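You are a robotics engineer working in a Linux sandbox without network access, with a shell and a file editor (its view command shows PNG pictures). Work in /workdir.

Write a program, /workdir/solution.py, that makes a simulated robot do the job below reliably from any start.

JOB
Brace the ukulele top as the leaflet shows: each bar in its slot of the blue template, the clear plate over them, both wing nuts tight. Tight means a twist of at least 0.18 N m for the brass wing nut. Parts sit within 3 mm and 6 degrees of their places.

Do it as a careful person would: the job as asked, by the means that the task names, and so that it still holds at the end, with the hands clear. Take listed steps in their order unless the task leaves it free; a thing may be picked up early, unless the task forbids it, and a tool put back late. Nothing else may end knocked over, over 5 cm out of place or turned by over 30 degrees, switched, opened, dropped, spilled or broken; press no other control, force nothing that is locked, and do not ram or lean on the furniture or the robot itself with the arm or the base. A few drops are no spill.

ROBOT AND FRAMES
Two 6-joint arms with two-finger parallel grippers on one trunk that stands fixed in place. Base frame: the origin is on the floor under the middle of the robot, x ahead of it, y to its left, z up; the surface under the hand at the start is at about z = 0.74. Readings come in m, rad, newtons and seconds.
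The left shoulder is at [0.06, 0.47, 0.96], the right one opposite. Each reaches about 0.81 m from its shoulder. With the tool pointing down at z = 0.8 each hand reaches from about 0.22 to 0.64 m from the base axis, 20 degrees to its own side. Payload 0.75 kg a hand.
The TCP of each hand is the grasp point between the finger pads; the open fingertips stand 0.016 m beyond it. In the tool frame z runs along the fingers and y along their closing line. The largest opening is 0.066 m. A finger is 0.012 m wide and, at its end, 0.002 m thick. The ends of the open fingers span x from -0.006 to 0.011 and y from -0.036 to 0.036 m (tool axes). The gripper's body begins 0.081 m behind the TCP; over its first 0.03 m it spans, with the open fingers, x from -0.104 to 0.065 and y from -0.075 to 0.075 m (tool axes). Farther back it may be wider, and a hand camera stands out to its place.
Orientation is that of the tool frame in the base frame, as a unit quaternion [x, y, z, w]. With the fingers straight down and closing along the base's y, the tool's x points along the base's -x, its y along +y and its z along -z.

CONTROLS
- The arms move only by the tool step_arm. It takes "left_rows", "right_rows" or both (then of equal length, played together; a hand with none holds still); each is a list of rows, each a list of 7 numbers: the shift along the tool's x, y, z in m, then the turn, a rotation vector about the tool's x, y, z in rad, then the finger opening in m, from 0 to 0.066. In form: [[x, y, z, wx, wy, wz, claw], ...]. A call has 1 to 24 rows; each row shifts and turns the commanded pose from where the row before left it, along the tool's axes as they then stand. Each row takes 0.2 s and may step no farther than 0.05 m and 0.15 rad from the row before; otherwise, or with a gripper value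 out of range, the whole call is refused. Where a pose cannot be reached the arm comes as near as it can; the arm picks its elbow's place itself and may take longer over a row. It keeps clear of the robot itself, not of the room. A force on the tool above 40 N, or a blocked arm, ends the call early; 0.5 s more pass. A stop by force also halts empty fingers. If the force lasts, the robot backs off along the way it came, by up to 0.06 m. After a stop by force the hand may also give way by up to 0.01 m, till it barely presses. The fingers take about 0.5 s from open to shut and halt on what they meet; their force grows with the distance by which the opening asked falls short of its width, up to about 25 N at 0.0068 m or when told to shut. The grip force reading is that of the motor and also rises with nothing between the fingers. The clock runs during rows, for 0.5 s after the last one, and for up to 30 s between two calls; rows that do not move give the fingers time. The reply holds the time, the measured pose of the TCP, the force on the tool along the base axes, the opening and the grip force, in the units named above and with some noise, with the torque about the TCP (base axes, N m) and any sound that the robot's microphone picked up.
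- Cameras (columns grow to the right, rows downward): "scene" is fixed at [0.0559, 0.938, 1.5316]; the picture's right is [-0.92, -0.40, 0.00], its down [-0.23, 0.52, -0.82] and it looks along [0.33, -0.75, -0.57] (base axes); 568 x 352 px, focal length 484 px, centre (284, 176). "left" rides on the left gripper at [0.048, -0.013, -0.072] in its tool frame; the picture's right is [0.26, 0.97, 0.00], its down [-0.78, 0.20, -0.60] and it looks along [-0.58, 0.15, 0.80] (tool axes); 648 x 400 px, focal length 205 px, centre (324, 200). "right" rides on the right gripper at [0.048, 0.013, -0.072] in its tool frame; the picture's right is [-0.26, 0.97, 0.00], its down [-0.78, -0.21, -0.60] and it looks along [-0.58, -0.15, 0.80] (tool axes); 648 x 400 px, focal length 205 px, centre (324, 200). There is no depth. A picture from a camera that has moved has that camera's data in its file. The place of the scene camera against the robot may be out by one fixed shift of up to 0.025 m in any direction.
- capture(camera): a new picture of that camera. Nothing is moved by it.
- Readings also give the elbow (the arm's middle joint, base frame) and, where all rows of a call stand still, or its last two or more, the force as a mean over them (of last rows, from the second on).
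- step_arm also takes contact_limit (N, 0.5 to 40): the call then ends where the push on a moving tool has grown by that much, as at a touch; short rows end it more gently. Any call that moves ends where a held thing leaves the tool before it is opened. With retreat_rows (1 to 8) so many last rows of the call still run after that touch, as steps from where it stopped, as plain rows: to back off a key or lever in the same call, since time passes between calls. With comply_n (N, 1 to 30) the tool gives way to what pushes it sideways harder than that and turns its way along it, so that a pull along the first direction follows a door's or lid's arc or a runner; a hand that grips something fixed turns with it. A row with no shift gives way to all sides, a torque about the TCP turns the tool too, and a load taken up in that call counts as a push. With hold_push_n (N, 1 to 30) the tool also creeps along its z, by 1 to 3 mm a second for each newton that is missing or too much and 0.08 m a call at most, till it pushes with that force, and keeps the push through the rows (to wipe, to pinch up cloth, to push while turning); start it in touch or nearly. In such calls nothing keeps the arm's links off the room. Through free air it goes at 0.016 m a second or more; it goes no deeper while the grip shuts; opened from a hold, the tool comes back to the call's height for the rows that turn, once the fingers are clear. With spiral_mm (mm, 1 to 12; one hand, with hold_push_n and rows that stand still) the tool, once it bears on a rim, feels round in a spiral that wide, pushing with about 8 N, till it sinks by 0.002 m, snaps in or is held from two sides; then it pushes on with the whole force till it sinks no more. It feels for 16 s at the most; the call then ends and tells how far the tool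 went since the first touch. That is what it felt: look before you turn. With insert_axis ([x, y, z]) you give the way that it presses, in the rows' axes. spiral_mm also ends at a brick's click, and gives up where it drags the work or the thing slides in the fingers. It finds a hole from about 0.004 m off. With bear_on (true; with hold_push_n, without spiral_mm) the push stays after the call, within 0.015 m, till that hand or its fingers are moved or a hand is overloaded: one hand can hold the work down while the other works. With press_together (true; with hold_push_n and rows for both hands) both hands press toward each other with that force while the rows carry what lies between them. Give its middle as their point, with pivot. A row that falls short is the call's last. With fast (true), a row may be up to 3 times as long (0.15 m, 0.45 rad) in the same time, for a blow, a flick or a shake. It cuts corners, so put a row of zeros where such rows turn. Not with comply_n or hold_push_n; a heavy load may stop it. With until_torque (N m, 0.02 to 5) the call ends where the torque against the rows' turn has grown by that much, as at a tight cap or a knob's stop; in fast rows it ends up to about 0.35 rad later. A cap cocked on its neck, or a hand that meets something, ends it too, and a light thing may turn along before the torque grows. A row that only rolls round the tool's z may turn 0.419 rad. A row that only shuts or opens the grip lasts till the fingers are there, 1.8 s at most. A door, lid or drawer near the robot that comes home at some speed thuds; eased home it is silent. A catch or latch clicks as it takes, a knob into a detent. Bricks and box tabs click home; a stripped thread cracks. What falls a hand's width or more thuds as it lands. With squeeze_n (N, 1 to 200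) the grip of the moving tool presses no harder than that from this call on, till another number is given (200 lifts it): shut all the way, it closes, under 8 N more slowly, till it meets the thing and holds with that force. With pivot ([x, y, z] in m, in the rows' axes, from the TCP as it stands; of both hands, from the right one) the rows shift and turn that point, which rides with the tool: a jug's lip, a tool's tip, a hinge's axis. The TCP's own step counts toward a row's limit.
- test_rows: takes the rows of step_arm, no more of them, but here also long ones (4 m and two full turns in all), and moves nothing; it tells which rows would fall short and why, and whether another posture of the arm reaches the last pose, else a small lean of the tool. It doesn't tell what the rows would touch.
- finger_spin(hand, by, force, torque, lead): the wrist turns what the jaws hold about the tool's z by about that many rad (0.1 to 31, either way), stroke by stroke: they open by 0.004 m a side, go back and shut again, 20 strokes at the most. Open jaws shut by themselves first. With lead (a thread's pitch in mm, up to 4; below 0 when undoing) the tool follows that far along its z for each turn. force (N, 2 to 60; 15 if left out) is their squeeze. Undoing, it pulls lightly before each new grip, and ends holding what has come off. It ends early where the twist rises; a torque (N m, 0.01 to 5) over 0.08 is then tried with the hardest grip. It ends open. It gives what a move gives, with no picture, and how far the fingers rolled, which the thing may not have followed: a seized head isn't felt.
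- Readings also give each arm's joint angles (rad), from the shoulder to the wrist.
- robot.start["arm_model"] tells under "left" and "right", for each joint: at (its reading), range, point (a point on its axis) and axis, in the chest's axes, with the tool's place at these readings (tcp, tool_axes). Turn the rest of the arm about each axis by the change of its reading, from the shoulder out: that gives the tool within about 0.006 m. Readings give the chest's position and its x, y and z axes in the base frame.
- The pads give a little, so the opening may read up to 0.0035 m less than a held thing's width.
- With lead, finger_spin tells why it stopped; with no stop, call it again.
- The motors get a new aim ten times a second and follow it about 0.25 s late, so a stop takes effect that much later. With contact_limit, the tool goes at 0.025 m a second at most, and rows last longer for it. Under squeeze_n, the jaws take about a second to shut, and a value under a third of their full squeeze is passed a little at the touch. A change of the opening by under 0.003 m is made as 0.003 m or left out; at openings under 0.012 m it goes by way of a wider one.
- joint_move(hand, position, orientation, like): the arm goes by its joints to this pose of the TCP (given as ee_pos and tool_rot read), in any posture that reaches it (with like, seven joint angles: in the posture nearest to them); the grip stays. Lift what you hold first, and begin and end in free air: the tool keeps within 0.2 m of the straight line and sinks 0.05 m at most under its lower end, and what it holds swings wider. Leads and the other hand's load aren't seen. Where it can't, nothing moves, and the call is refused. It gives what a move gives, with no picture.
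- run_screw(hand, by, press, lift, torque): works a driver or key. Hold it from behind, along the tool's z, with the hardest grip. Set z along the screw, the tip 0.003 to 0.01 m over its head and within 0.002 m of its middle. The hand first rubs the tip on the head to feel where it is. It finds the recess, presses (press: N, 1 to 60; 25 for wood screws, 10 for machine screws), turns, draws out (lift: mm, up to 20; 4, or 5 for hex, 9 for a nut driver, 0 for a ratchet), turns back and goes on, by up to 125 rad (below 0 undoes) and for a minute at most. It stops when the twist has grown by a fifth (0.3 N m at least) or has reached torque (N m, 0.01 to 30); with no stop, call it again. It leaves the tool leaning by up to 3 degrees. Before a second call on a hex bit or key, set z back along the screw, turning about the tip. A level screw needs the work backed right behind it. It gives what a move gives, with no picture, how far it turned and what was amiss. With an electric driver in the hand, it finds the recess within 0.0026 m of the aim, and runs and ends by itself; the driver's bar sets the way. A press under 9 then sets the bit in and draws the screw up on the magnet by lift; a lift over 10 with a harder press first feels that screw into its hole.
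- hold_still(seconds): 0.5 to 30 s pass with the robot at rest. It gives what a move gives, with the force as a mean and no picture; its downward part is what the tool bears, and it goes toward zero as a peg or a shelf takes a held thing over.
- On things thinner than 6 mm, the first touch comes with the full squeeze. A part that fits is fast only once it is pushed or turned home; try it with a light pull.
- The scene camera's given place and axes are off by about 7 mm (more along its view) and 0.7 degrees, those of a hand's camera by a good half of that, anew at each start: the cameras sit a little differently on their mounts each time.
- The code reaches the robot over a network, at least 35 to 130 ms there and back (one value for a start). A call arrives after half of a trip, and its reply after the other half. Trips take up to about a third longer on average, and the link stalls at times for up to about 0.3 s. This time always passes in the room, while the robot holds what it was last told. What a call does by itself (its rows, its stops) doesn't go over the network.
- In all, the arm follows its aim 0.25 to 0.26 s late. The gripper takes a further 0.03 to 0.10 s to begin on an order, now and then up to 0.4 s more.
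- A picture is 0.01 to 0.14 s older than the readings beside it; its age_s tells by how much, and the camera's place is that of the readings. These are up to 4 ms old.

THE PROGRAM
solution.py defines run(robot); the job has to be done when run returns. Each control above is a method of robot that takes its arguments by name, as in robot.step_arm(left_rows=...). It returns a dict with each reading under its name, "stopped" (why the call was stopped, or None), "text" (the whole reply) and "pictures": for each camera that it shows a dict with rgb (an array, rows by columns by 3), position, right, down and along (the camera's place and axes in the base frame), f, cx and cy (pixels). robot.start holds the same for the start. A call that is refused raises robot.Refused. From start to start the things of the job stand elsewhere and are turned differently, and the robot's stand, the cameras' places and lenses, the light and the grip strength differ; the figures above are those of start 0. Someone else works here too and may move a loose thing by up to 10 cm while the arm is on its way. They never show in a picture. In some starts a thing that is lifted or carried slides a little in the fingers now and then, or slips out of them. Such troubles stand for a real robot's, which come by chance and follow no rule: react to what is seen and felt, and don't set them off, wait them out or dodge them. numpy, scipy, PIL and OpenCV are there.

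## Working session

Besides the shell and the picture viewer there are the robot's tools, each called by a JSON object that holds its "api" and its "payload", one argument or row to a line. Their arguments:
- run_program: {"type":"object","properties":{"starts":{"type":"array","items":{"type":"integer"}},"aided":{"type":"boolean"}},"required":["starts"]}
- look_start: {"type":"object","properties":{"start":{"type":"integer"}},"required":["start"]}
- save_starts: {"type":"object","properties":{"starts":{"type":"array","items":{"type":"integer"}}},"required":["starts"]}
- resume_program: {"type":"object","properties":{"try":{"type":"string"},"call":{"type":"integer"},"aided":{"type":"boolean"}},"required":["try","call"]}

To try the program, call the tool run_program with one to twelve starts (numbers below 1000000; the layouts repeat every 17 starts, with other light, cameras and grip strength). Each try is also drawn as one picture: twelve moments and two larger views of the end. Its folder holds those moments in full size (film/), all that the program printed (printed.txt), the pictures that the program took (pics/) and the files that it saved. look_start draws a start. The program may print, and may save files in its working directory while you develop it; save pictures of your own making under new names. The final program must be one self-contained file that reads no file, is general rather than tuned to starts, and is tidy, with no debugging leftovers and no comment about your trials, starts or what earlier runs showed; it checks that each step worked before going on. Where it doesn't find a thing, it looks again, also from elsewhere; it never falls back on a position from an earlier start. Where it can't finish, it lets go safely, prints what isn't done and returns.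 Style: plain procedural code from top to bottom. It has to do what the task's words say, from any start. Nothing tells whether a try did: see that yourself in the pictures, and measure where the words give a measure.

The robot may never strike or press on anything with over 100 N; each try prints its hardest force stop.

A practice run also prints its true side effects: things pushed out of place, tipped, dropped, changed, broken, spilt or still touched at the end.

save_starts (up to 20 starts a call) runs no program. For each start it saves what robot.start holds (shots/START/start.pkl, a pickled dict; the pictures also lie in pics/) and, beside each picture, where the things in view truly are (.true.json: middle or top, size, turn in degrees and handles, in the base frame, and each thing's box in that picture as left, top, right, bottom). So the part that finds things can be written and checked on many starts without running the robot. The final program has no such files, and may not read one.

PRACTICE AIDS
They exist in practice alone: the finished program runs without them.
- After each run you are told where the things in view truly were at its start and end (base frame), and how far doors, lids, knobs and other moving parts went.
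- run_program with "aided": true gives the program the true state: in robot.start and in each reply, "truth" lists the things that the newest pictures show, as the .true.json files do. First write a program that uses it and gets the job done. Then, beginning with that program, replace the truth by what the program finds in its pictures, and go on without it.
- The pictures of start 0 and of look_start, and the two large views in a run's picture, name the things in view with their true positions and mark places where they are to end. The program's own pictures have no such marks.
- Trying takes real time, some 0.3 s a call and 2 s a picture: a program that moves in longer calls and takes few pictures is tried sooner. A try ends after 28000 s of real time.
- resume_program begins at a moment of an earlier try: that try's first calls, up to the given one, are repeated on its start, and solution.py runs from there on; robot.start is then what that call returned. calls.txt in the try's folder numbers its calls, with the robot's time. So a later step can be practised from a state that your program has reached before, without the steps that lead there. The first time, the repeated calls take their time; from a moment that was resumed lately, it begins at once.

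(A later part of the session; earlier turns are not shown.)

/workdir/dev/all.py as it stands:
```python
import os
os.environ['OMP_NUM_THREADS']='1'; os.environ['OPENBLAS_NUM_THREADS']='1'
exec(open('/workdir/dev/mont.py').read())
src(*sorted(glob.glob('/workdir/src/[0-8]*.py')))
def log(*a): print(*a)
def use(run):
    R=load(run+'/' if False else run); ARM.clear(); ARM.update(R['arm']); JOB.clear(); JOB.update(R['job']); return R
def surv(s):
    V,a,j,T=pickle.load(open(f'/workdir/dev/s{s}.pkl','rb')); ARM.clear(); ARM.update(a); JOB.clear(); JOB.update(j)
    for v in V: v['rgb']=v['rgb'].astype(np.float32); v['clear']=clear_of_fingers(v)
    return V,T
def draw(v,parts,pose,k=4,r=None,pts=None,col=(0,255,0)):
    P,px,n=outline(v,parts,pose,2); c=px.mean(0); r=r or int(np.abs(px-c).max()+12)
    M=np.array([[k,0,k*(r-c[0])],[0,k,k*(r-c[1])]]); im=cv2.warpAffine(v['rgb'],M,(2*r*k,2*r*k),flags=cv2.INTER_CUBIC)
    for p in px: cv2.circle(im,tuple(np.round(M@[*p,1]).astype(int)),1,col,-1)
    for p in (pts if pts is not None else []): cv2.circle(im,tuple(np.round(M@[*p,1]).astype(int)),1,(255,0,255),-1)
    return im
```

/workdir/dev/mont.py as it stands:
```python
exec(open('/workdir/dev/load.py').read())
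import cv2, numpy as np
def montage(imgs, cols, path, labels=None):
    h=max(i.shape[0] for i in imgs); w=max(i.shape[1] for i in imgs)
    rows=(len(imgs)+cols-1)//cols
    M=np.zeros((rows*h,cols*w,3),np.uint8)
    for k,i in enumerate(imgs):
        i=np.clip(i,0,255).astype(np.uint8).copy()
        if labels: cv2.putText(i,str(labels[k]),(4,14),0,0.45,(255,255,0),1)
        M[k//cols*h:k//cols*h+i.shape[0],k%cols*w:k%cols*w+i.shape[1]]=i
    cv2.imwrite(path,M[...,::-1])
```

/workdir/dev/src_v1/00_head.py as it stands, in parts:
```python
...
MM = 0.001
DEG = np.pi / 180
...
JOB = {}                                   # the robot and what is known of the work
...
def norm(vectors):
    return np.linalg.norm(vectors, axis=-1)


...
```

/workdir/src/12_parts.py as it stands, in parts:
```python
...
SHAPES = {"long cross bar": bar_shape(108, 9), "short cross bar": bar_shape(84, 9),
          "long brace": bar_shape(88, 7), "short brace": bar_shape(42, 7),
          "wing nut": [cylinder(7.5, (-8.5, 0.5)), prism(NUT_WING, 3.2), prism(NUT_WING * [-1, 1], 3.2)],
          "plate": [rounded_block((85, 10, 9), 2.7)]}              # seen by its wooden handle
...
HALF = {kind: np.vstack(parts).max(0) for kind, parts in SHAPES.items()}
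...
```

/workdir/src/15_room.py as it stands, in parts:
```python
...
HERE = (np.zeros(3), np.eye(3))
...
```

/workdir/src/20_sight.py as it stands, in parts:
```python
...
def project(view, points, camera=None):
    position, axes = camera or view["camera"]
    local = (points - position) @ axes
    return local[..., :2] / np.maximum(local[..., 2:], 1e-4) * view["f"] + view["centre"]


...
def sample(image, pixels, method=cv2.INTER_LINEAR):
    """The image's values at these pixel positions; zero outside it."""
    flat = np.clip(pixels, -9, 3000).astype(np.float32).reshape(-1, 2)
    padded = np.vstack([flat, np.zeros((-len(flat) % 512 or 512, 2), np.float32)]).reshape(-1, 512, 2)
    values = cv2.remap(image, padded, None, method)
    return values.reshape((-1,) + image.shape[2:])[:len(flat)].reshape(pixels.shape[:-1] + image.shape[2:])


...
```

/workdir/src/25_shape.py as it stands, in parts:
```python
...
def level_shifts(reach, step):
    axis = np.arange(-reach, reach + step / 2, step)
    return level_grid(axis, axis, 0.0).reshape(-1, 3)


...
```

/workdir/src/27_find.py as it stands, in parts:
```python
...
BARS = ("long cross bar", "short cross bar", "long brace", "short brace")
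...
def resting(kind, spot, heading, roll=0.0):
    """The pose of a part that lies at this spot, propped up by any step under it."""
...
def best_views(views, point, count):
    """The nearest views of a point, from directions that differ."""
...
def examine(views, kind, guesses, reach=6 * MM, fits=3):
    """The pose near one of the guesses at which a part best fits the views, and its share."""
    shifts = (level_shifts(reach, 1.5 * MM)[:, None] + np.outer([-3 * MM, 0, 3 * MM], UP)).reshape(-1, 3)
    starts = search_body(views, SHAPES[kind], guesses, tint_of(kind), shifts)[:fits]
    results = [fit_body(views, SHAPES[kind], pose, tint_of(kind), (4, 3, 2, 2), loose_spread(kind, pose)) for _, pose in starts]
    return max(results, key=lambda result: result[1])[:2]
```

View /workdir/start0/pics/000_scene.png

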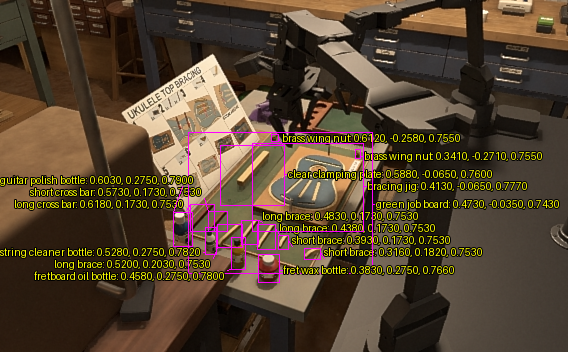

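```bash
cd /workdir && cat >> src/27_find.py <<'E'


def guesses(kind, spot, heading):
    """Ways in which a part may lie about this spot and heading."""
    if kind == "wing nut":
        return [resting(kind, spot, swing * DEG, roll * DEG) for swing in range(0, 180, 20) for roll in (0, 90, -90, 125, -125)]
    swings = np.array([-1, 0, 1]) * 2.5 * MM / HALF[kind][0]
    rolls = [0] if kind == "plate" else range(0, 360, 45)
    return [resting(kind, spot, heading + swing, roll * DEG) for swing in swings for roll in rolls]
E
cat > dev/t10.py <<'E'
exec(open('/workdir/dev/all.py').read())
NAME={'brass wing nut':'wing nut','clear clamping plate':'plate'}
def tilt(p): return np.degrees(np.arccos(np.clip(p[1][2,2],-1,1)))
for s in map(int,sys.argv[1:]):
    V,T=surv(s); JOB['things']=[]; JOB['place']=HERE
    print('---',s)
    for x in T:
        kind=NAME.get(x['name'],x['name'])
        if kind not in SHAPES or kind=='plate': continue
        spot=x['p']+[0.002,-0.002,0]; t=time.time()
        near=best_views(V,spot,3); out=[]
        for k in ([kind] if kind=='wing nut' else [kind]+[b for b in BARS if b!=kind]):
            p,sh=examine(near,k,guesses(k,spot,(x['yaw']+2)*DEG))
            if k==kind: out.append(f"{sh:.2f} d{norm(p[0]-x['p'])*1000:.1f} T{tilt(p):.0f}/{x['tilt']} t{time.time()-t:.1f} |")
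            else: out.append(f"{''.join(w[0] for w in k.split()[:2])} {sh:.2f}")
        print(f"{kind:16}",*out)
E
(python3 dev/t10.py 1 2 4 5 6 7 > /tmp/a.txt &  python3 dev/t10.py 8 9 11 13 14 16 > /tmp/b.txt; wait); cat /tmp/a.txt /tmp/b.txt
```

```text
--- 1
long cross bar   0.88 d1.4 T3/0 t0.4 | sc 0.77 lb 0.65 sb 0.63
short cross bar  0.93 d0.6 T1/0 t0.3 | lc 0.54 lb 0.76 sb 0.72
long brace       0.92 d0.6 T0/0 t0.3 | lc 0.44 sc 0.61 sb 0.72
long brace       0.93 d0.3 T0/0 t0.2 | lc 0.48 sc 0.74 sb 0.72
long brace       0.79 d2.3 T2/0 t0.2 | lc 0.46 sc 0.75 sb 0.63
short brace      0.93 d1.7 T8/0 t0.2 | lc 0.16 sc 0.24 lb 0.23
short brace      0.83 d1.0 T15/14 t0.2 | lc 0.17 sc 0.16 lb 0.15
wing nut         0.81 d2.4 T125/125 t0.5 |
wing nut         0.47 d2.7 T6/0 t0.5 |
--- 2
long cross bar   0.90 d1.7 T1/0 t0.4 | sc 0.71 lb 0.72 sb 0.65
short cross bar  0.94 d1.1 T2/0 t0.3 | lc 0.62 lb 0.85 sb 0.66
long brace       0.79 d7.3 T170/0 t0.3 | lc 0.48 sc 0.68 sb 0.84
long brace       0.78 d2.1 T79/90 t0.3 | lc 0.54 sc 0.70 sb 0.61
long brace       0.95 d1.0 T2/0 t0.2 | lc 0.46 sc 0.65 sb 0.80
short brace      0.71 d5.5 T166/0 t0.2 | lc 0.25 sc 0.33 lb 0.32
short brace      0.87 d1.4 T1/0 t0.2 | lc 0.20 sc 0.25 lb 0.26
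wing nut         0.89 d1.9 T0/0 t0.4 |
wing nut         0.63 d1.3 T1/0 t0.5 |
--- 4
long cross bar   0.91 d1.1 T3/0 t0.4 | sc 0.78 lb 0.78 sb 0.65
short cross bar  0.87 d3.3 T97/90 t0.2 | lc 0.64 lb 0.76 sb 0.63
long brace       0.77 d0.4 T0/0 t0.3 | lc 0.45 sc 0.68 sb 0.68
long brace       0.87 d0.8 T0/0 t0.3 | lc 0.42 sc 0.64 sb 0.70
long brace       0.88 d1.1 T4/0 t0.3 | lc 0.46 sc 0.68 sb 0.68
short brace      0.94 d0.4 T0/0 t0.2 | lc 0.30 sc 0.38 lb 0.41
short brace      0.83 d0.3 T0/0 t0.2 | lc 0.13 sc 0.20 lb 0.20
wing nut         0.84 d0.7 T1/0 t0.5 |
wing nut         0.84 d1.1 T1/0 t0.3 |
--- 5
long cross bar   0.84 d4.1 T3/0 t0.4 | sc 0.77 lb 0.78 sb 0.67
short cross bar  0.79 d3.3 T3/0 t0.5 | lc 0.56 lb 0.76 sb 0.77
long brace       0.92 d4.0 T2/0 t0.3 | lc 0.61 sc 0.73 sb 0.82
long brace       0.84 d3.4 T8/0 t0.2 | lc 0.42 sc 0.71 sb 0.74
long brace       0.84 d1.6 T0/0 t0.3 | lc 0.43 sc 0.63 sb 0.70
short brace      0.74 d2.5 T13/13 t0.2 | lc 0.18 sc 0.31 lb 0.29
short brace      0.76 d2.8 T6/0 t0.3 | lc 0.22 sc 0.23 lb 0.23
wing nut         0.78 d1.0 T1/0 t0.5 |
wing nut         0.95 d1.9 T125/125 t0.4 |
--- 6
long cross bar   0.79 d1.6 T10/0 t0.4 | sc 0.82 lb 0.82 sb 0.74
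short cross bar  0.92 d0.8 T1/0 t0.3 | lc 0.53 lb 0.73 sb 0.66
long brace       0.72 d5.0 T111/125 t0.2 | lc 0.64 sc 0.80 sb 0.56
long brace       0.82 d0.4 T7/0 t0.3 | lc 0.48 sc 0.66 sb 0.68
long brace       0.88 d0.9 T1/0 t0.4 | lc 0.46 sc 0.77 sb 0.79
short brace      0.95 d0.8 T1/0 t0.2 | lc 0.19 sc 0.23 lb 0.23
wing nut         0.93 d1.5 T126/125 t0.4 |
wing nut         0.83 d1.4 T1/0 t0.4 |
short brace      0.85 d0.7 T2/0 t0.2 | lc 0.18 sc 0.25 lb 0.23
--- 7
long cross bar   0.89 d2.5 T2/0 t0.4 | sc 0.73 lb 0.74 sb 0.68
short cross bar  0.81 d1.2 T6/0 t0.5 | lc 0.57 lb 0.60 sb 0.72
long brace       0.94 d1.6 T1/0 t0.2 | lc 0.56 sc 0.85 sb 0.70
long brace       0.84 d2.0 T7/0 t0.2 | lc 0.41 sc 0.65 sb 0.79
long brace       0.59 d1.2 T180/180 t0.3 | lc 0.31 sc 0.52 sb 0.53
short brace      0.66 d0.9 T2/0 t0.2 | lc 0.21 sc 0.32 lb 0.25
short brace      0.88 d0.9 T1/0 t0.2 | lc 0.18 sc 0.21 lb 0.21
wing nut         0.76 d2.0 T1/0 t0.4 |
wing nut         0.84 d1.4 T1/0 t0.4 |
--- 8
long cross bar   0.84 d2.2 T2/0 t0.4 | sc 0.79 lb 0.77 sb 0.67
short cross bar  0.92 d1.5 T1/0 t0.2 | lc 0.58 lb 0.74 sb 0.71
long brace       0.90 d1.6 T2/0 t0.2 | lc 0.51 sc 0.64 sb 0.71
long brace       0.83 d1.2 T0/0 t0.3 | lc 0.38 sc 0.66 sb 0.60
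long brace       0.95 d0.6 T2/0 t0.3 | lc 0.47 sc 0.65 sb 0.72
short brace      0.71 d0.9 T1/0 t0.2 | lc 0.17 sc 0.24 lb 0.25
short brace      0.82 d0.6 T2/0 t0.2 | lc 0.21 sc 0.24 lb 0.26
wing nut         0.88 d0.6 T0/0 t0.7 |
wing nut         0.79 d0.6 T18/17 t0.6 |
--- 9
long cross bar   0.85 d4.6 T2/0 t0.5 | sc 0.73 lb 0.70 sb 0.60
short cross bar  0.88 d3.6 T2/0 t0.2 | lc 0.52 lb 0.74 sb 0.68
long brace       0.93 d3.1 T0/0 t0.2 | lc 0.53 sc 0.76 sb 0.71
long brace       0.85 d3.4 T10/0 t0.3 | lc 0.49 sc 0.78 sb 0.80
long brace       0.84 d2.1 T1/0 t0.3 | lc 0.36 sc 0.69 sb 0.78
short brace      0.82 d2.5 T14/14 t0.2 | lc 0.18 sc 0.28 lb 0.19
short brace      0.72 d3.8 T4/0 t0.3 | lc 0.22 sc 0.31 lb 0.31
wing nut         0.89 d0.8 T125/125 t0.4 |
wing nut         0.65 d1.2 T1/0 t0.5 |
--- 11
long cross bar   0.85 d2.1 T90/90 t0.3 | sc 0.66 lb 0.70 sb 0.64
short cross bar  0.91 d2.4 T2/0 t0.3 | lc 0.56 lb 0.73 sb 0.70
long brace       0.95 d1.6 T1/0 t0.3 | lc 0.56 sc 0.85 sb 0.69
long brace       0.87 d1.4 T0/0 t0.3 | lc 0.46 sc 0.69 sb 0.65
long brace       0.90 d1.1 T0/0 t0.3 | lc 0.39 sc 0.64 sb 0.73
short brace      0.90 d1.4 T0/0 t0.2 | lc 0.14 sc 0.18 lb 0.21
short brace      0.84 d2.2 T14/14 t0.2 | lc 0.16 sc 0.21 lb 0.18
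wing nut         0.89 d0.9 T0/0 t0.5 |
wing nut         0.77 d1.8 T1/0 t0.5 |
--- 13
long cross bar   0.74 d2.9 T7/0 t0.4 | sc 0.72 lb 0.75 sb 0.68
short cross bar  0.89 d3.1 T1/0 t0.3 | lc 0.53 lb 0.69 sb 0.68
long brace       0.53 d2.8 T1/0 t0.2 | lc 0.37 sc 0.50 sb 0.58
long brace       0.94 d1.9 T2/0 t0.2 | lc 0.51 sc 0.64 sb 0.75
long brace       0.95 d1.6 T1/0 t0.3 | lc 0.41 sc 0.63 sb 0.73
short brace      0.71 d2.4 T1/0 t0.2 | lc 0.15 sc 0.19 lb 0.19
wing nut         0.86 d2.6 T126/125 t0.4 |
wing nut         0.75 d1.6 T90/90 t0.3 |
short brace      0.85 d1.4 T2/0 t0.2 | lc 0.19 sc 0.22 lb 0.23
--- 14
long cross bar   0.81 d0.8 T4/0 t0.4 | sc 0.72 lb 0.76 sb 0.66
short cross bar  0.89 d2.3 T0/0 t0.3 | lc 0.52 lb 0.73 sb 0.73
long brace       0.79 d1.0 T1/0 t0.3 | lc 0.44 sc 0.62 sb 0.68
long brace       0.96 d1.6 T1/0 t0.4 | lc 0.42 sc 0.56 sb 0.73
long brace       0.91 d1.0 T0/0 t0.2 | lc 0.48 sc 0.68 sb 0.70
short brace      0.82 d1.2 T3/0 t0.2 | lc 0.25 sc 0.22 lb 0.24
short brace      0.64 d3.0 T12/14 t0.2 | lc 0.19 sc 0.23 lb 0.24
wing nut         0.84 d1.8 T90/90 t0.4 |
wing nut         0.66 d2.3 T1/0 t0.6 |
--- 16
long cross bar   0.90 d1.3 T2/0 t0.4 | sc 0.78 lb 0.72 sb 0.65
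short cross bar  0.93 d0.7 T2/0 t0.2 | lc 0.57 lb 0.79 sb 0.67
long brace       0.92 d0.9 T0/0 t0.3 | lc 0.47 sc 0.67 sb 0.68
long brace       0.87 d0.7 T0/0 t0.2 | lc 0.46 sc 0.60 sb 0.69
long brace       0.94 d0.3 T3/0 t0.3 | lc 0.50 sc 0.71 sb 0.80
short brace      0.78 d0.3 T1/0 t0.2 | lc 0.14 sc 0.20 lb 0.20
short brace      0.83 d2.4 T20/17 t0.2 | lc 0.14 sc 0.22 lb 0.20
wing nut         0.77 d2.1 T89/90 t0.4 |
wing nut         0.65 d2.2 T5/0 t0.4 |
```

```bash
cd /workdir && cat > dev/t11.py <<'E'
exec(open('/workdir/dev/all.py').read())
ims=[]
for s in (1,5,8,13):
    V,T=surv(s); JOB['things']=[]; JOB['place']=HERE
    def col(p):
        near=best_views([v for v in V if v['hand']=='left'],np.array(p),2)
        c=np.mean([np.log(sample(v['rgb'],project(v,np.array(p)+level_shifts(0.001,0.001)))+12).mean(0) for v in near],0)
        return f"L{c.mean():.2f} rg{c[0]-c[1]:.2f} gb{c[1]-c[2]:.2f}"
    print(s,'base',col([-0.084,0.12,0.027]),'board',col([-0.05,0.185,0.007]),'blue',col([-0.06,0.05,0.034]),'table',col([-0.125,0.15,0]))
    for x in T:
        if x['tilt']==0 and ('bar' in x['name'] or 'long' in x['name']): print('   ',x['name'],col(x['p']+[0,0,0.005]))
    ims+= [V[-5]['rgb'],V[-4]['rgb']]
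montage(ims[:6],2,'/workdir/v/a.png')
E
python3 dev/t11.py
```

```text
1 base L4.80 rg0.29 gb0.40 board L4.80 rg-0.01 gb0.25 blue L4.77 rg-0.06 gb-0.01 table L5.09 rg0.06 gb0.10
    long cross bar L4.63 rg0.44 gb0.24
    short cross bar L4.74 rg0.43 gb0.25
    long brace L5.29 rg0.16 gb0.33
    long brace L4.87 rg0.20 gb0.38
    long brace L5.34 rg0.13 gb0.28
5 base L4.91 rg0.30 gb0.39 board L4.55 rg0.04 gb0.28 blue L4.54 rg-0.07 gb-0.03 table L4.84 rg0.18 gb0.20
    long cross bar L4.42 rg0.45 gb0.24
    short cross bar L4.49 rg0.50 gb0.28
    long brace L4.64 rg0.17 gb0.38
    long brace L5.09 rg0.21 gb0.35
    long brace L5.09 rg0.20 gb0.32
8 base L5.31 rg0.22 gb0.38 board L4.93 rg-0.01 gb0.27 blue L4.93 rg-0.07 gb0.01 table L5.21 rg0.05 gb0.13
    long cross bar L4.82 rg0.39 gb0.22
    short cross bar L4.78 rg0.45 gb0.29
    long brace L5.39 rg0.10 gb0.34
    long brace L5.20 rg0.14 gb0.37
    long brace L5.42 rg0.09 gb0.30
13 base L5.25 rg0.23 gb0.35 board L4.93 rg-0.02 gb0.27 blue L5.17 rg-0.08 gb-0.01 table L5.19 rg0.05 gb0.12
    long cross bar L4.56 rg0.41 gb0.27
    short cross bar L4.84 rg0.42 gb0.25
    long brace L4.20 rg0.25 gb0.44
    long brace L5.39 rg0.12 gb0.32
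    long brace L5.28 rg0.14 gb0.30
```

View /workdir/v/a.png

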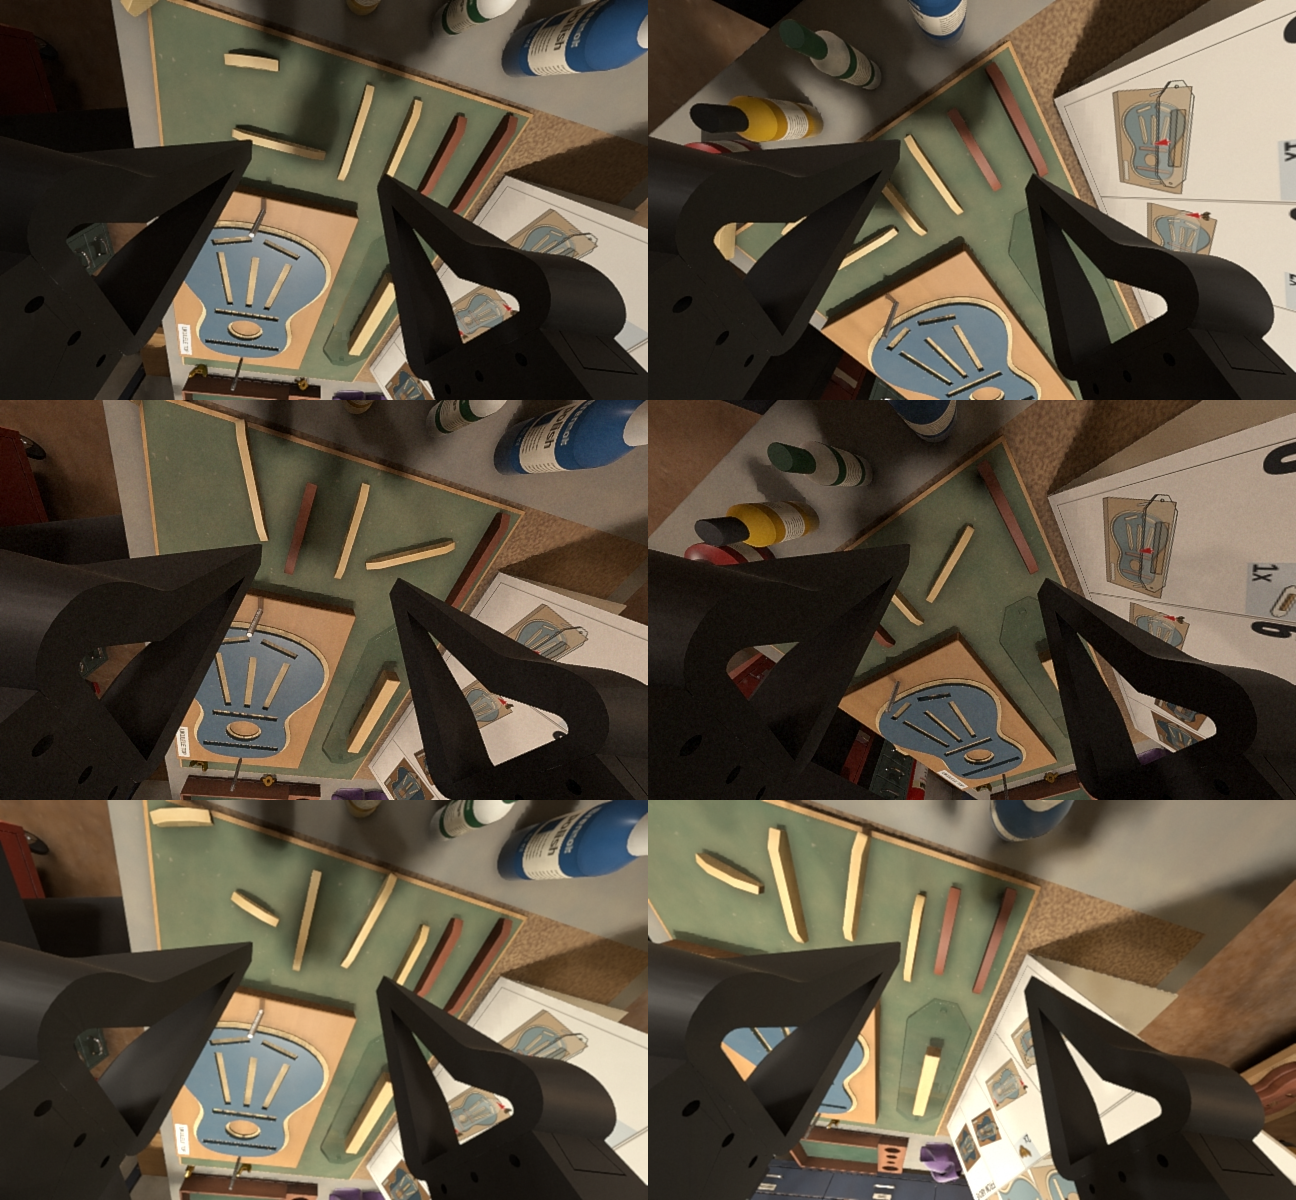

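```bash
cd /workdir && cat dev/stiff.py | head -30; for r in 0 1 2 4 5 6 8 9 10 11 18 28; do echo == $r; grep -E "watch|down|RESULT" runs/015_start$r/log.txt | cut -c1-200 | tail -11 | grep -v "watch" | cut -c1-130; done 2>/dev/null | head -120
```

```text
exec(open('dev/mont.py').read())
src('src/00_head.py','src/10_arm.py')
def jac6(h,q):
    p=forward(h,q); return np.array([difference(forward(h,q+s),p) for s in np.eye(6)*1e-6]).T/1e-6
for run in ('008','009_start0','009_start5'):
  R=load(run)
  for h in HANDS:
    for hh in HANDS: ARM[hh]={}
    note(R['start']); cmd=forward(h,ARM[h]['q']); D=[];T=[]
    for n,k,o in R['calls']:
        if n!='step_arm': continue
        note(o)
        if h+'_rows' not in k: continue
        if o['stopped'] or 'out of reach' in o['text']: break
        for r in k[h+'_rows']: cmd=cmd[0]+cmd[1]@r[:3],cmd[1]@turn(r[3:6])
        q=ARM[h]['q']; D.append(inverse(h,cmd)-q); T.append(jac6(h,q).T@np.r_[ARM[h]['force'],ARM[h]['torque']])
    if len(D)<10: continue
    D=np.array(D);T=np.array(T)
    print(run,h,len(D))
    print('  K',np.array([np.polyfit(D[:,j],T[:,j],1)[0] for j in range(6)]),'corr',np.array([np.corrcoef(D[:,j],T[:,j])[0,1] for j in range(6)]))
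    print('  D',np.percentile(D,5,0)*1000,np.percentile(D,95,0)*1000)
    print('  T',np.percentile(T,5,0),np.percentile(T,95,0))
== 0
[71 158s]   down (2.3,-1.2,85.7 y-89.7 p-0.1 r0.3) [-5.1 -4.1 -1. ]
[72 159s]   down (2.2,-0.7,83.4 y-90.0 p-0.2 r0.1) [-1.  -0.9  0.5]
[73 160s]   down (2.7,-0.9,81.2 y-90.1 p-0.2 r0.2) [1.  0.4 0.1]
[74 161s]   down (2.5,-0.9,80.1 y-90.1 p-0.3 r0.1) [1.  0.9 0.7]
[75 162s]   down (2.5,-0.5,76.6 y-90.1 p-0.3 r0.1) [-0.1 -0.7  1.1]
[77 162s] RESULT first [   0.57 -146.34   59.77    3.8   145.64   60.15]
[81 169s] RESULT free (7,-2,63 y-92 T7) (0,0,37 y-90 T0)
== 1
[84 183s]   down (2.6,-0.3,87.0 y-90.4 p0.1 r0.2) [-7.9 -5.1 -0.7]
[85 183s]   down (1.8,-1.0,83.8 y-90.2 p0.1 r0.2) [ 0.3 -0.4  0. ]
[86 184s]   down (1.9,-1.3,82.0 y-90.3 p0.1 r0.1) [1.1 1.  0.5]
[87 185s]   down (1.2,-1.5,78.9 y-90.2 p0.2 r-0.0) [-2.  -2.   0.6]
[88 186s]   down (1.9,-0.7,77.4 y-90.3 p-0.1 r0.1) [0.  0.  2.4]
[90 186s] RESULT first [   0.24 -146.55   60.42    3.61  145.42   61.48]
[94 191s] RESULT free (5,-2,63 y-91 T7) (0,0,37 y-90 T0)
== 2
[65 143s]   down (0.9,-0.7,85.4 y-90.2 p-0.0 r0.3) [-6.4  3.7 -1.2]
[66 144s]   down (0.6,-0.3,83.6 y-90.0 p-0.0 r0.1) [ 0.5 -0.5  0.6]
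[67 145s]   down (0.4,0.1,80.9 y-90.1 p-0.0 r0.1) [ 1.1 -0.2  1. ]
[68 146s]   down (0.6,0.2,78.9 y-89.9 p0.0 r0.0) [ 1.  -1.4  0. ]
[69 146s]   down (1.1,-0.1,76.8 y-90.0 p0.0 r0.2) [ 0.8 -0.2 -0.3]
[71 146s] RESULT first [   1.18 -146.18   59.71    0.91  145.82   60.02]
[75 153s] RESULT free (1,-1,47 y-90 T0) (0,0,37 y-90 T0)
== 4
[72 156s]   down (0.5,0.2,84.7 y-89.7 p0.1 r-0.2) [0.2 0.5 0.3]
[73 157s]   down (1.1,0.3,83.1 y-89.8 p-0.1 r-0.0) [1.1 0.2 0.3]
[74 158s]   down (0.7,-0.3,81.0 y-89.9 p-0.0 r-0.0) [0.4 1.3 0.1]
[75 158s]   down (0.9,-0.1,77.9 y-89.8 p0.0 r-0.1) [-0.6  0.   0.6]
[76 159s]   down (1.3,0.1,75.5 y-89.8 p-0.0 r0.0) [ 0.1 -0.4 -0.5]
[78 159s] RESULT first [   1.58 -145.63   58.66    1.65  146.36   59.41]
[82 165s] RESULT free (1,1,47 y-90 T0) (0,0,37 y-90 T0)
== 5
[74 165s]   down (2.7,0.4,87.6 y-90.1 p-0.6 r0.2) [-3.8 -3.2  0.2]
[75 166s]   down (2.7,-0.3,84.9 y-90.2 p-0.5 r0.0) [ 0.6  0.4 -0.2]
[76 166s]   down (2.7,-0.8,82.5 y-90.4 p-0.4 r-0.1) [-0.1 -0.7  1.1]
[77 167s]   down (3.0,-0.8,81.5 y-90.3 p-0.5 r0.1) [0.9 0.  1.4]
[78 168s]   down (3.1,-0.1,80.8 y-90.3 p-0.7 r0.2) [-1.6 -1.6  4.7]
[80 168s] RESULT first [   1.44 -145.93   65.32    5.2   146.03   63.04]
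[83 175s] RESULT swept (4,-3,63 y-92 T7)
[86 179s] RESULT free (4,-3,63 y-92 T7) (0,0,37 y-90 T0)
== 6
[70 156s]   down (0.4,-1.4,86.9 y-90.0 p0.4 r0.3) [-4.4  5.5 -1.7]
[71 157s]   down (0.1,-0.5,83.6 y-90.3 p0.3 r0.2) [ 0.1 -0.7  0.9]
[72 158s]   down (0.1,-0.3,81.6 y-90.3 p0.3 r0.1) [-2.   1.8  0.4]
[73 158s]   down (-0.3,0.4,79.0 y-90.2 p0.0 r-0.1) [ 0.2 -0.2  0.3]
[74 159s]   down (-0.0,-0.3,76.2 y-90.0 p0.2 r-0.1) [ 0.5 -0.7  1. ]
[76 159s] RESULT first [   0.48 -146.08   57.95    0.49  145.91   60.09]
[80 165s] RESULT free (1,-1,47 y-90 T0) (0,0,37 y-90 T0)
== 8
[69 154s]   down (-0.1,-1.0,84.0 y-90.2 p0.3 r-0.1) [ 2.5  1.4 -0.5]
[70 155s]   down (0.1,-0.6,83.3 y-90.2 p0.3 r0.1) [ 0.  -0.7  0.7]
[71 156s]   down (0.1,-0.2,82.3 y-90.1 p0.3 r0.2) [ 1.1 -0.7  1.1]
[72 156s]   down (-0.1,-0.6,79.8 y-90.2 p0.3 r0.2) [0.9 0.3 0.3]
[73 157s]   down (-0.2,-0.6,76.0 y-90.1 p0.3 r0.2) [1.6 0.4 0.3]
[75 157s] RESULT first [  -1.24 -146.46   60.13   -0.14  145.53   58.32]
[79 162s] RESULT free (0,1,47 y-90 T0) (0,0,37 y-90 T0)
== 9
[73 160s]   down (1.1,0.6,86.4 y-89.9 p0.2 r0.1) [-6.5  5.1 -1.6]
[74 161s]   down (1.0,0.8,84.5 y-90.2 p0.2 r0.3) [ 1.7 -0.5 -0.4]
[75 162s]   down (0.9,0.9,81.5 y-90.1 p0.2 r0.3) [ 1.  -0.3  0.4]
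[76 163s]   down (0.8,0.7,79.3 y-90.1 p0.2 r0.3) [ 2.  -0.1  0.2]
[77 163s]   down (1.0,0.9,77.8 y-90.0 p0.2 r0.3) [0.2 0.7 0. ]
[79 163s] RESULT first [   1.06 -145.2    61.05    1.31  146.79   59.42]
[83 169s] RESULT free (0,0,47 y-90 T0) (0,0,37 y-90 T0)
== 10
[71 161s]   down (0.2,0.6,85.5 y-89.8 p-0.1 r0.0) [ 0.4 -1.   0.6]
[72 162s]   down (0.7,0.5,83.9 y-89.8 p-0.1 r0.1) [ 0.5 -1.2  0.9]
[73 162s]   down (0.5,1.0,81.4 y-89.8 p-0.2 r0.0) [ 1.1 -1.2  1.7]
[74 163s]   down (0.9,0.6,81.2 y-89.7 p-0.1 r0.2) [-0.9  1.6  9.7]
[75 164s]   down (1.7,-0.3,81.0 y-89.7 p0.2 r0.3) [-2.   3.8 13.9]
[77 164s] RESULT first [   2.09 -145.96   62.74    0.68  146.03   64.9 ]
[80 171s] RESULT swept (2,-4,80 y-89 T2)
[83 174s] RESULT free (23,-3,69 y-90 T34) (0,0,37 y-90 T0)
== 11
[73 166s]   down (-0.5,0.0,85.2 y-90.2 p-0.1 r0.0) [-0.1 -0.3  2. ]
[74 167s]   down (-0.1,0.1,83.4 y-90.2 p-0.1 r0.0) [-0.6 -0.5  2.4]
[75 168s]   down (0.0,-0.1,81.2 y-90.3 p-0.1 r0.0) [1.2 1.7 1.9]
[76 169s]   down (-2.0,-0.6,76.5 y-89.9 p0.3 r-0.2) [-4.1 -3.5  1.5]
[77 169s]   down (-2.2,-1.0,74.2 y-89.7 p0.4 r-0.2) [-1.9 -1.2  2. ]
[79 169s] RESULT first [  -5.82 -144.97   33.51   -4.97  145.97   58.37]
[83 175s] RESULT free (188,1,20 y-86 T0) (0,0,37 y-90 T0)
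== 18
[69 158s]   down (-2.3,-0.0,81.5 y-89.8 p0.4 r-0.4) [-7.2 -4.7  0.7]
[70 158s]   down (-2.6,0.3,81.3 y-89.7 p0.3 r-0.4) [-3.8 -2.1  3.1]
[71 159s]   down (-2.4,0.5,80.4 y-89.7 p0.3 r-0.4) [-3.3 -1.8  2.5]
[72 160s]   down (-2.9,0.4,76.3 y-89.7 p0.4 r-0.6) [-4.1 -3.4  2.4]
[73 161s]   down (-2.6,0.9,74.7 y-89.6 p0.3 r-0.4) [-3.6 -1.5  2.5]
[75 161s] RESULT first [  -3.66 -141.12   27.19   -2.91  147.35   72.41]
[78 167s] RESULT swept (191,-72,20 y-91 T0)
[81 170s] RESULT free (191,-72,20 y-91 T0) (0,0,37 y-90 T0)
== 28
[70 150s]   down (0.2,-0.1,85.8 y-89.8 p-0.1 r0.1) [0.2 0.  2.3]
[71 150s]   down (0.2,-0.1,83.3 y-89.9 p-0.1 r-0.0) [-0.7 -1.1  2.6]
[72 151s]   down (0.7,0.1,81.5 y-89.8 p-0.1 r0.1) [ 0.5 -1.1  2.1]
[73 152s]   down (0.2,0.4,79.5 y-90.0 p-0.1 r0.1) [-1.2 -0.5  2.6]
[74 153s]   down (-0.1,0.4,75.8 y-90.0 p0.1 r-0.1) [ 0.2 -0.1  2.9]
[76 153s] RESULT first [   7.57 -147.27   71.26   -9.61  142.33   38.08]
[79 159s] RESULT swept (191,2,20 y-86 T0)
[82 163s] RESULT free (191,2,20 y-86 T0) (0,0,37 y-90 T0)
```

```bash
cd /workdir && python3 dev/stiff.py 2>&1 | head -30; for r in 0 1 5 10; do echo == $r; grep -E "plan|watch|fix" runs/015_start$r/log.txt | cut -c1-220 | tail -12; done
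```

```text
008 left 57
  K [-28.65  -4.44 -51.08 -12.31  32.01   0.39] corr [-0.2  -0.07 -0.36 -0.35  0.16  0.08]
  D [ -5.5   -2.19  -8.81 -12.14 -15.55  -3.34] [ 3.67 33.72 23.84  0.78  1.98 13.41]
  T [-0.64 -2.02 -3.37 -0.18 -2.63 -0.03] [0.62 0.89 2.94 0.26 1.99 0.05]
008 right 43
  K [  5.47 -28.87 -21.67  -4.39 -16.61   0.05] corr [ 0.05 -0.43 -0.14 -0.11 -0.11  0.01]
  D [ -4.38 -10.65 -14.97 -14.57 -14.34  -6.46] [ 9.31 20.91 23.09  2.1  12.07 14.91]
  T [-0.5  -1.65 -2.21 -0.42 -1.61 -0.06] [0.83 1.02 2.99 0.28 2.51 0.05]
009_start0 left 62
  K [-41.53 -70.38 -60.13   1.98  -9.51  -4.07] corr [-0.36 -0.64 -0.47  0.06 -0.08 -0.44]
  D [ -5.79 -10.04  -8.74  -5.05 -13.62  -4.28] [ 2.84 14.34 18.58  6.    4.03  6.4 ]
  T [-0.47 -1.36 -1.63 -0.19 -0.91 -0.05] [0.44 1.65 1.95 0.15 0.94 0.05]
009_start5 left 62
  K [ -6.28 -56.97 -27.13   3.32 -22.68  -2.55] corr [-0.07 -0.61 -0.18  0.09 -0.22 -0.41]
  D [ -6.38 -10.02  -5.58   2.02 -14.12  -8.5 ] [ 3.88 14.26 12.57 10.31  3.7   5.05]
  T [-0.47 -0.7  -1.88 -0.21 -1.19 -0.05] [0.43 1.42 1.43 0.17 0.82 0.03]
== 0
[58 139s] fix left [-0.13  1.71  0.88 -0.84 -1.6   2.29]
[59 139s] fix right [-0.08 -2.09  0.42  7.2  -3.58  6.93]
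[59 139s] watch (-2.2,0.9,111.4 y-90.0 p0.2 r-0.0) -> (-1.7,0.4,111.9 y-89.4 p-1.0 r-2.4) 0.661 (-2,1,109 y-90 T3) (0,0,37 y-90 T0) [0.03 0.03 0.04 0.6  3.5  0.27]
[61 143s] fix left [ 0.03  2.4   0.23 -4.1   0.84  3.64]
[62 143s] fix right [ 1.84 -0.32 -0.3   2.96  4.27 12.59]
[62 143s] watch (-0.1,-0.3,97.4 y-90.3 p-0.2 r-0.2) -> (0.4,-0.0,95.0 y-89.9 p1.1 r-0.5) 0.668 (-1,0,94 y-91 T1) (0,0,37 y-90 T0) [0.03 0.08 0.23 2.07 3.59 0.44]
[69 156s] fix left [-0.05  1.95  0.48 -2.68  0.18  2.33]
[70 156s] fix right [ 0.8  -4.21 -1.64 22.4   1.05  2.39]
[70 156s] watch (-1.3,1.5,88.3 y-89.6 p-0.1 r0.0) -> (-2.2,1.3,87.8 y-90.1 p-0.2 r-0.3) 0.649 (-2,2,88 y-90 T1) (0,0,37 y-90 T0) [0.03 0.05 0.12 1.38 2.98 0.33]
[76 162s] fix left [ 0.47  2.06 -0.18 -5.53  1.75  1.7 ]
[77 162s] fix right [-0.3  -1.2  -0.38  7.64 -1.44 -3.18]
[77 162s] watch (2.5,-0.5,76.6 y-90.1 p-0.3 r0.1) -> (2.0,-0.4,77.0 y-90.6 p-0.1 r0.7) 0.716 (2,0,77 y-91 T2) (0,0,37 y-90 T0) [0.03 0.08 0.27 2.43 4.12 0.36]
== 1
[72 165s] fix left [ 0.09  1.25  0.61 -1.37  0.21 -0.59]
[73 165s] fix right [ 1.59 -0.59  0.21  2.8   2.86  2.69]
[73 165s] watch (-3.3,-1.3,102.9 y-90.0 p0.8 r-0.5) -> (-3.8,-0.8,105.5 y-89.4 p-0.3 r-17.0) 0.593 (-3,-1,103 y-90 T2) (0,0,37 y-90 T0) [0.02 0.05 0.05 0.76 2.17 0.29]
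[77 174s] fix left [ 0.45  1.23  0.3  -2.56  1.47 -1.44]
[78 174s] fix right [ 0.27 -0.31  0.26  0.8  -2.46  0.94]
[78 174s] watch (0.3,0.1,96.3 y-90.1 p0.0 r-0.0) -> (0.6,-0.2,94.6 y-90.6 p0.5 r9.9) 0.699 (1,0,94 y-90 T15) (0,0,37 y-90 T0) [0.03 0.05 0.09 1.06 3.7  0.3 ]
[82 181s] fix left [ 0.01  1.7   0.1  -4.96  0.3   0.67]
[83 181s] fix right [ 1.04 -0.38 -0.8   0.6   1.92  3.44]
[83 181s] watch (0.1,-0.5,86.9 y-90.0 p-0.2 r-0.2) -> (0.8,-0.0,86.4 y-89.8 p0.4 r2.5) 0.706 (1,0,85 y-90 T5) (0,0,37 y-90 T0) [0.03 0.05 0.1  1.43 3.13 0.29]
[89 186s] fix left [-0.12  2.18  0.02 -6.9   0.46  1.08]
[90 186s] fix right [ 0.28 -1.7  -0.72  8.89  1.62 -4.92]
[90 186s] watch (1.9,-0.7,77.4 y-90.3 p-0.1 r0.1) -> (1.6,-0.6,77.9 y-90.7 p-0.2 r1.1) 0.728 (2,-1,77 y-91 T3) (0,0,37 y-90 T0) [0.03 0.05 0.11 1.35 3.17 0.31]
== 5
[59 141s] fix left [-0.76  2.06 -0.82 -3.44  2.92  7.24]
[60 141s] fix right [ 2.12 -0.3   0.11  5.25  8.17  7.89]
[60 141s] watch (-2.6,-2.9,104.2 y-90.1 p0.4 r-0.2) -> (-2.1,-4.1,101.6 y-89.8 p-0.6 r-4.4) 0.586 (-3,-3,101 y-90 T3) (0,0,37 y-90 T0) [0.02 0.04 0.04 0.88 3.03 0.31]
[64 150s] fix left [-0.6   2.21 -0.92 -1.97  3.73  5.27]
[65 150s] fix right [ 1.79 -2.12 -0.9  15.06  9.88  1.02]
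[65 150s] watch (-1.1,0.4,95.3 y-90.3 p0.3 r-0.1) -> (-1.3,0.5,94.9 y-90.5 p0.9 r-0.5) 0.715 (-2,1,95 y-91 T1) (0,0,37 y-90 T0) [0.03 0.05 0.1  1.23 3.18 0.31]
[72 163s] fix left [-1.11  1.84 -0.56 -2.35  1.67  5.06]
[73 163s] fix right [ 0.54 -3.15 -1.39 19.99  3.65 -2.19]
[73 163s] watch (-0.9,1.0,86.9 y-89.9 p0.4 r-0.1) -> (-1.6,0.6,86.4 y-90.1 p0.6 r-0.2) 0.746 (-1,2,87 y-90 T2) (0,0,37 y-90 T0) [0.03 0.05 0.1  1.22 3.69 0.29]
[79 168s] fix left [-0.98  2.15 -0.67 -3.54  2.85  5.4 ]
[80 168s] fix right [ 0.56 -1.08 -0.56  9.02  4.38 -3.71]
[80 168s] watch (3.1,-0.1,80.8 y-90.3 p-0.7 r0.2) -> (3.2,0.2,81.2 y-90.7 p0.4 r0.4) 0.762 (4,1,81 y-91 T3) (0,0,37 y-90 T0) [0.03 0.05 0.1  1.24 3.32 0.27]
== 10
[58 144s] fix right [ 1.55 -0.32  0.35  0.56  6.29  4.74]
[59 144s] fix left [-0.18 -0.38  0.38  2.81 -1.08 -2.21]
[59 144s] watch (-1.3,-0.5,110.5 y-90.2 p-0.4 r0.2) -> (-1.0,-0.3,109.6 y-90.2 p0.7 r-3.2) 0.658 (-1,-2,106 y-90 T0) (0,0,37 y-90 T0) [0.02 0.07 0.05 0.62 2.41 0.4 ]
[61 147s] fix right [ 1.58 -0.17  0.3   0.87  5.6   4.88]
[62 147s] fix left [ 0.15 -0.12  0.22  1.99  0.59 -1.2 ]
[62 147s] watch (-0.8,-0.1,94.0 y-90.3 p-0.4 r-0.1) -> (-1.3,2.0,91.0 y-90.5 p-1.4 r3.8) 0.729 (-1,-1,90 y-90 T4) (0,0,37 y-90 T0) [0.03 0.15 0.17 1.23 4.44 0.65]
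[69 160s] fix right [ 1.37 -0.22  0.39  0.53  4.51  5.35]
[70 160s] fix left [-0.6  -0.55  0.04  4.74 -3.82 -1.5 ]
[70 160s] watch (-0.4,0.8,86.6 y-90.1 p-0.2 r-0.3) -> (-0.4,0.4,86.9 y-90.2 p-0.2 r-0.2) 0.729 (0,-3,86 y-90 T1) (0,0,37 y-90 T0) [0.06 0.24 0.28 1.71 6.19 0.73]
[76 164s] fix right [ 1.78 -0.39  0.68  0.44  5.56  6.  ]
[77 164s] fix left [-1.5  -0.8   0.34  5.07 -6.11 -3.47]
[77 164s] watch (1.7,-0.3,81.0 y-89.7 p0.2 r0.3) -> (1.0,-0.1,80.8 y-89.7 p-0.4 r1.5) 0.641 (2,-3,80 y-89 T0) (0,0,37 y-90 T0) [0.07 0.27 0.33 2.19 7.32 0.83]
```

```bash
cd /workdir && cat > dev/t12.py <<'E'
exec(open('/workdir/dev/all.py').read())
NAME={'brass wing nut':'wing nut','clear clamping plate':'plate'}
for s in (1,2,4,5,6,7,8,9,11,13,14,16):
    V,T=surv(s); JOB['things']=[]; JOB['place']=HERE
    out=[]
    for x in T:
        kind=NAME.get(x['name'],x['name'])
        if kind not in SHAPES or kind=='plate' or x['tilt']: continue
        near=best_views(V,x['p'],3)
        p,sh=examine(near,kind,[resting(kind,x['p'],x['yaw']*DEG)])
        d=(p[0]-x['p'])*1000
        out.append(f"({d[0]:.0f},{d[1]:.0f},{d[2]:.1f})")
    print(s,*out, 'jig', [ (x['p']*1000).round(1) for x in T if x['name'] in('bracing jig','green job board')])
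print([ (x['name'],x['size']) for x in T])
E
python3 dev/t12.py
```

```text
1 (0,-0,1.3) (0,-0,-0.5) (1,-0,-0.3) (0,-0,0.2) (-0,-0,2.5) (1,0,1.2) (0,2,2.5) jig [array([ 0.,  0., 37.]), array([60., 30.,  3.])]
2 (0,0,-1.6) (0,-1,-0.7) (0,1,-1.5) (0,-0,-1.0) (1,1,-1.9) (0,-0,-1.4) (2,-0,1.2) (0,0,1.3) jig [array([ 0.,  0., 37.]), array([60., 30.,  3.])]
4 (1,-0,0.7) (0,-0,0.3) (0,-1,0.5) (0,1,-0.9) (-0,-0,-0.1) (-0,-0,-0.3) (-0,-0,0.4) (-0,-1,0.7) jig [array([ 0.,  0., 37.]), array([60., 30.,  3.])]
5 (-1,4,0.5) (-2,2,-1.8) (-2,3,0.0) (-0,2,0.1) (-2,0,-0.6) (-0,-1,-0.5) (1,-0,0.1) jig [array([ 0.,  0., 37.]), array([60., 30.,  3.])]
6 (1,0,-1.5) (-1,0,-0.4) (0,0,-0.2) (-1,0,-0.1) (0,1,0.3) (0,-0,1.3) (-1,-0,-0.2) jig [array([ 0.,  0., 37.]), array([60., 30.,  3.])]
7 (2,-0,1.7) (0,-0,-1.1) (1,0,0.2) (1,-0,1.6) (-1,-0,-0.1) (1,1,0.2) (1,-0,1.8) (1,-0,1.0) jig [array([ 0.,  0., 37.]), array([60., 30.,  3.])]
8 (2,-0,0.5) (1,-1,-0.9) (1,-0,1.5) (1,0,1.0) (1,-0,-0.0) (1,0,-0.2) (0,0,-0.6) (0,-0,0.5) jig [array([ 0.,  0., 37.]), array([60., 30.,  3.])]
9 (4,-1,2.1) (3,-1,1.4) (3,0,0.7) (3,0,1.3) (2,0,0.1) (2,0,3.3) (-1,-1,0.5) jig [array([ 0.,  0., 37.]), array([60., 30.,  3.])]
11 (2,0,-1.5) (1,0,1.2) (1,0,0.4) (1,0,-0.0) (1,1,0.9) (0,-1,0.4) (1,-0,0.9) jig [array([ 0.,  0., 37.]), array([60., 30.,  3.])]
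13 (2,-1,1.8) (2,0,-2.0) (2,-1,1.9) (2,-0,-0.1) (2,-0,0.3) (1,1,2.0) (1,0,1.3) jig [array([ 0.,  0., 37.]), array([60., 30.,  3.])]
14 (1,0,0.5) (0,1,-1.9) (1,1,-0.5) (0,1,1.4) (-0,1,0.8) (-1,0,2.4) (-0,-0,2.1) jig [array([ 0.,  0., 37.]), array([60., 30.,  3.])]
16 (1,0,0.7) (0,-0,0.5) (1,0,-0.1) (1,0,0.3) (0,0,0.2) (0,0,-0.1) (-1,-1,0.7) jig [array([ 0.,  0., 37.]), array([60., 30.,  3.])]
[('long cross bar', [0.108, 0.009, 0.013]), ('short cross bar', [0.084, 0.009, 0.013]), ('long brace', [0.088, 0.007, 0.013]), ('long brace', [0.088, 0.007, 0.013]), ('long brace', [0.088, 0.007, 0.013]), ('short brace', [0.042, 0.007, 0.013]), ('short brace', [0.042, 0.007, 0.013]), ('clear clamping plate', [0.32, 0.084, 0.026]), ('brass wing nut', [0.034, 0.015, 0.017]), ('brass wing nut', [0.034, 0.015, 0.017]), ('bracing jig', [0.324, 0.2, 0.06]), ('fret wax bottle', [0.046, 0.046, 0.052]), ('fretboard oil bottle', [0.028, 0.028, 0.08]), ('green job board', [0.54, 0.34, 0.007]), ('string cleaner bottle', [0.022, 0.022, 0.085]), ('wooden care kit', [0.21, 0.27, 0.03]), ('bracing leaflet', [0.42, 0.193, 0.265]), ('guitar polish bottle', [0.038, 0.038, 0.1])]
```

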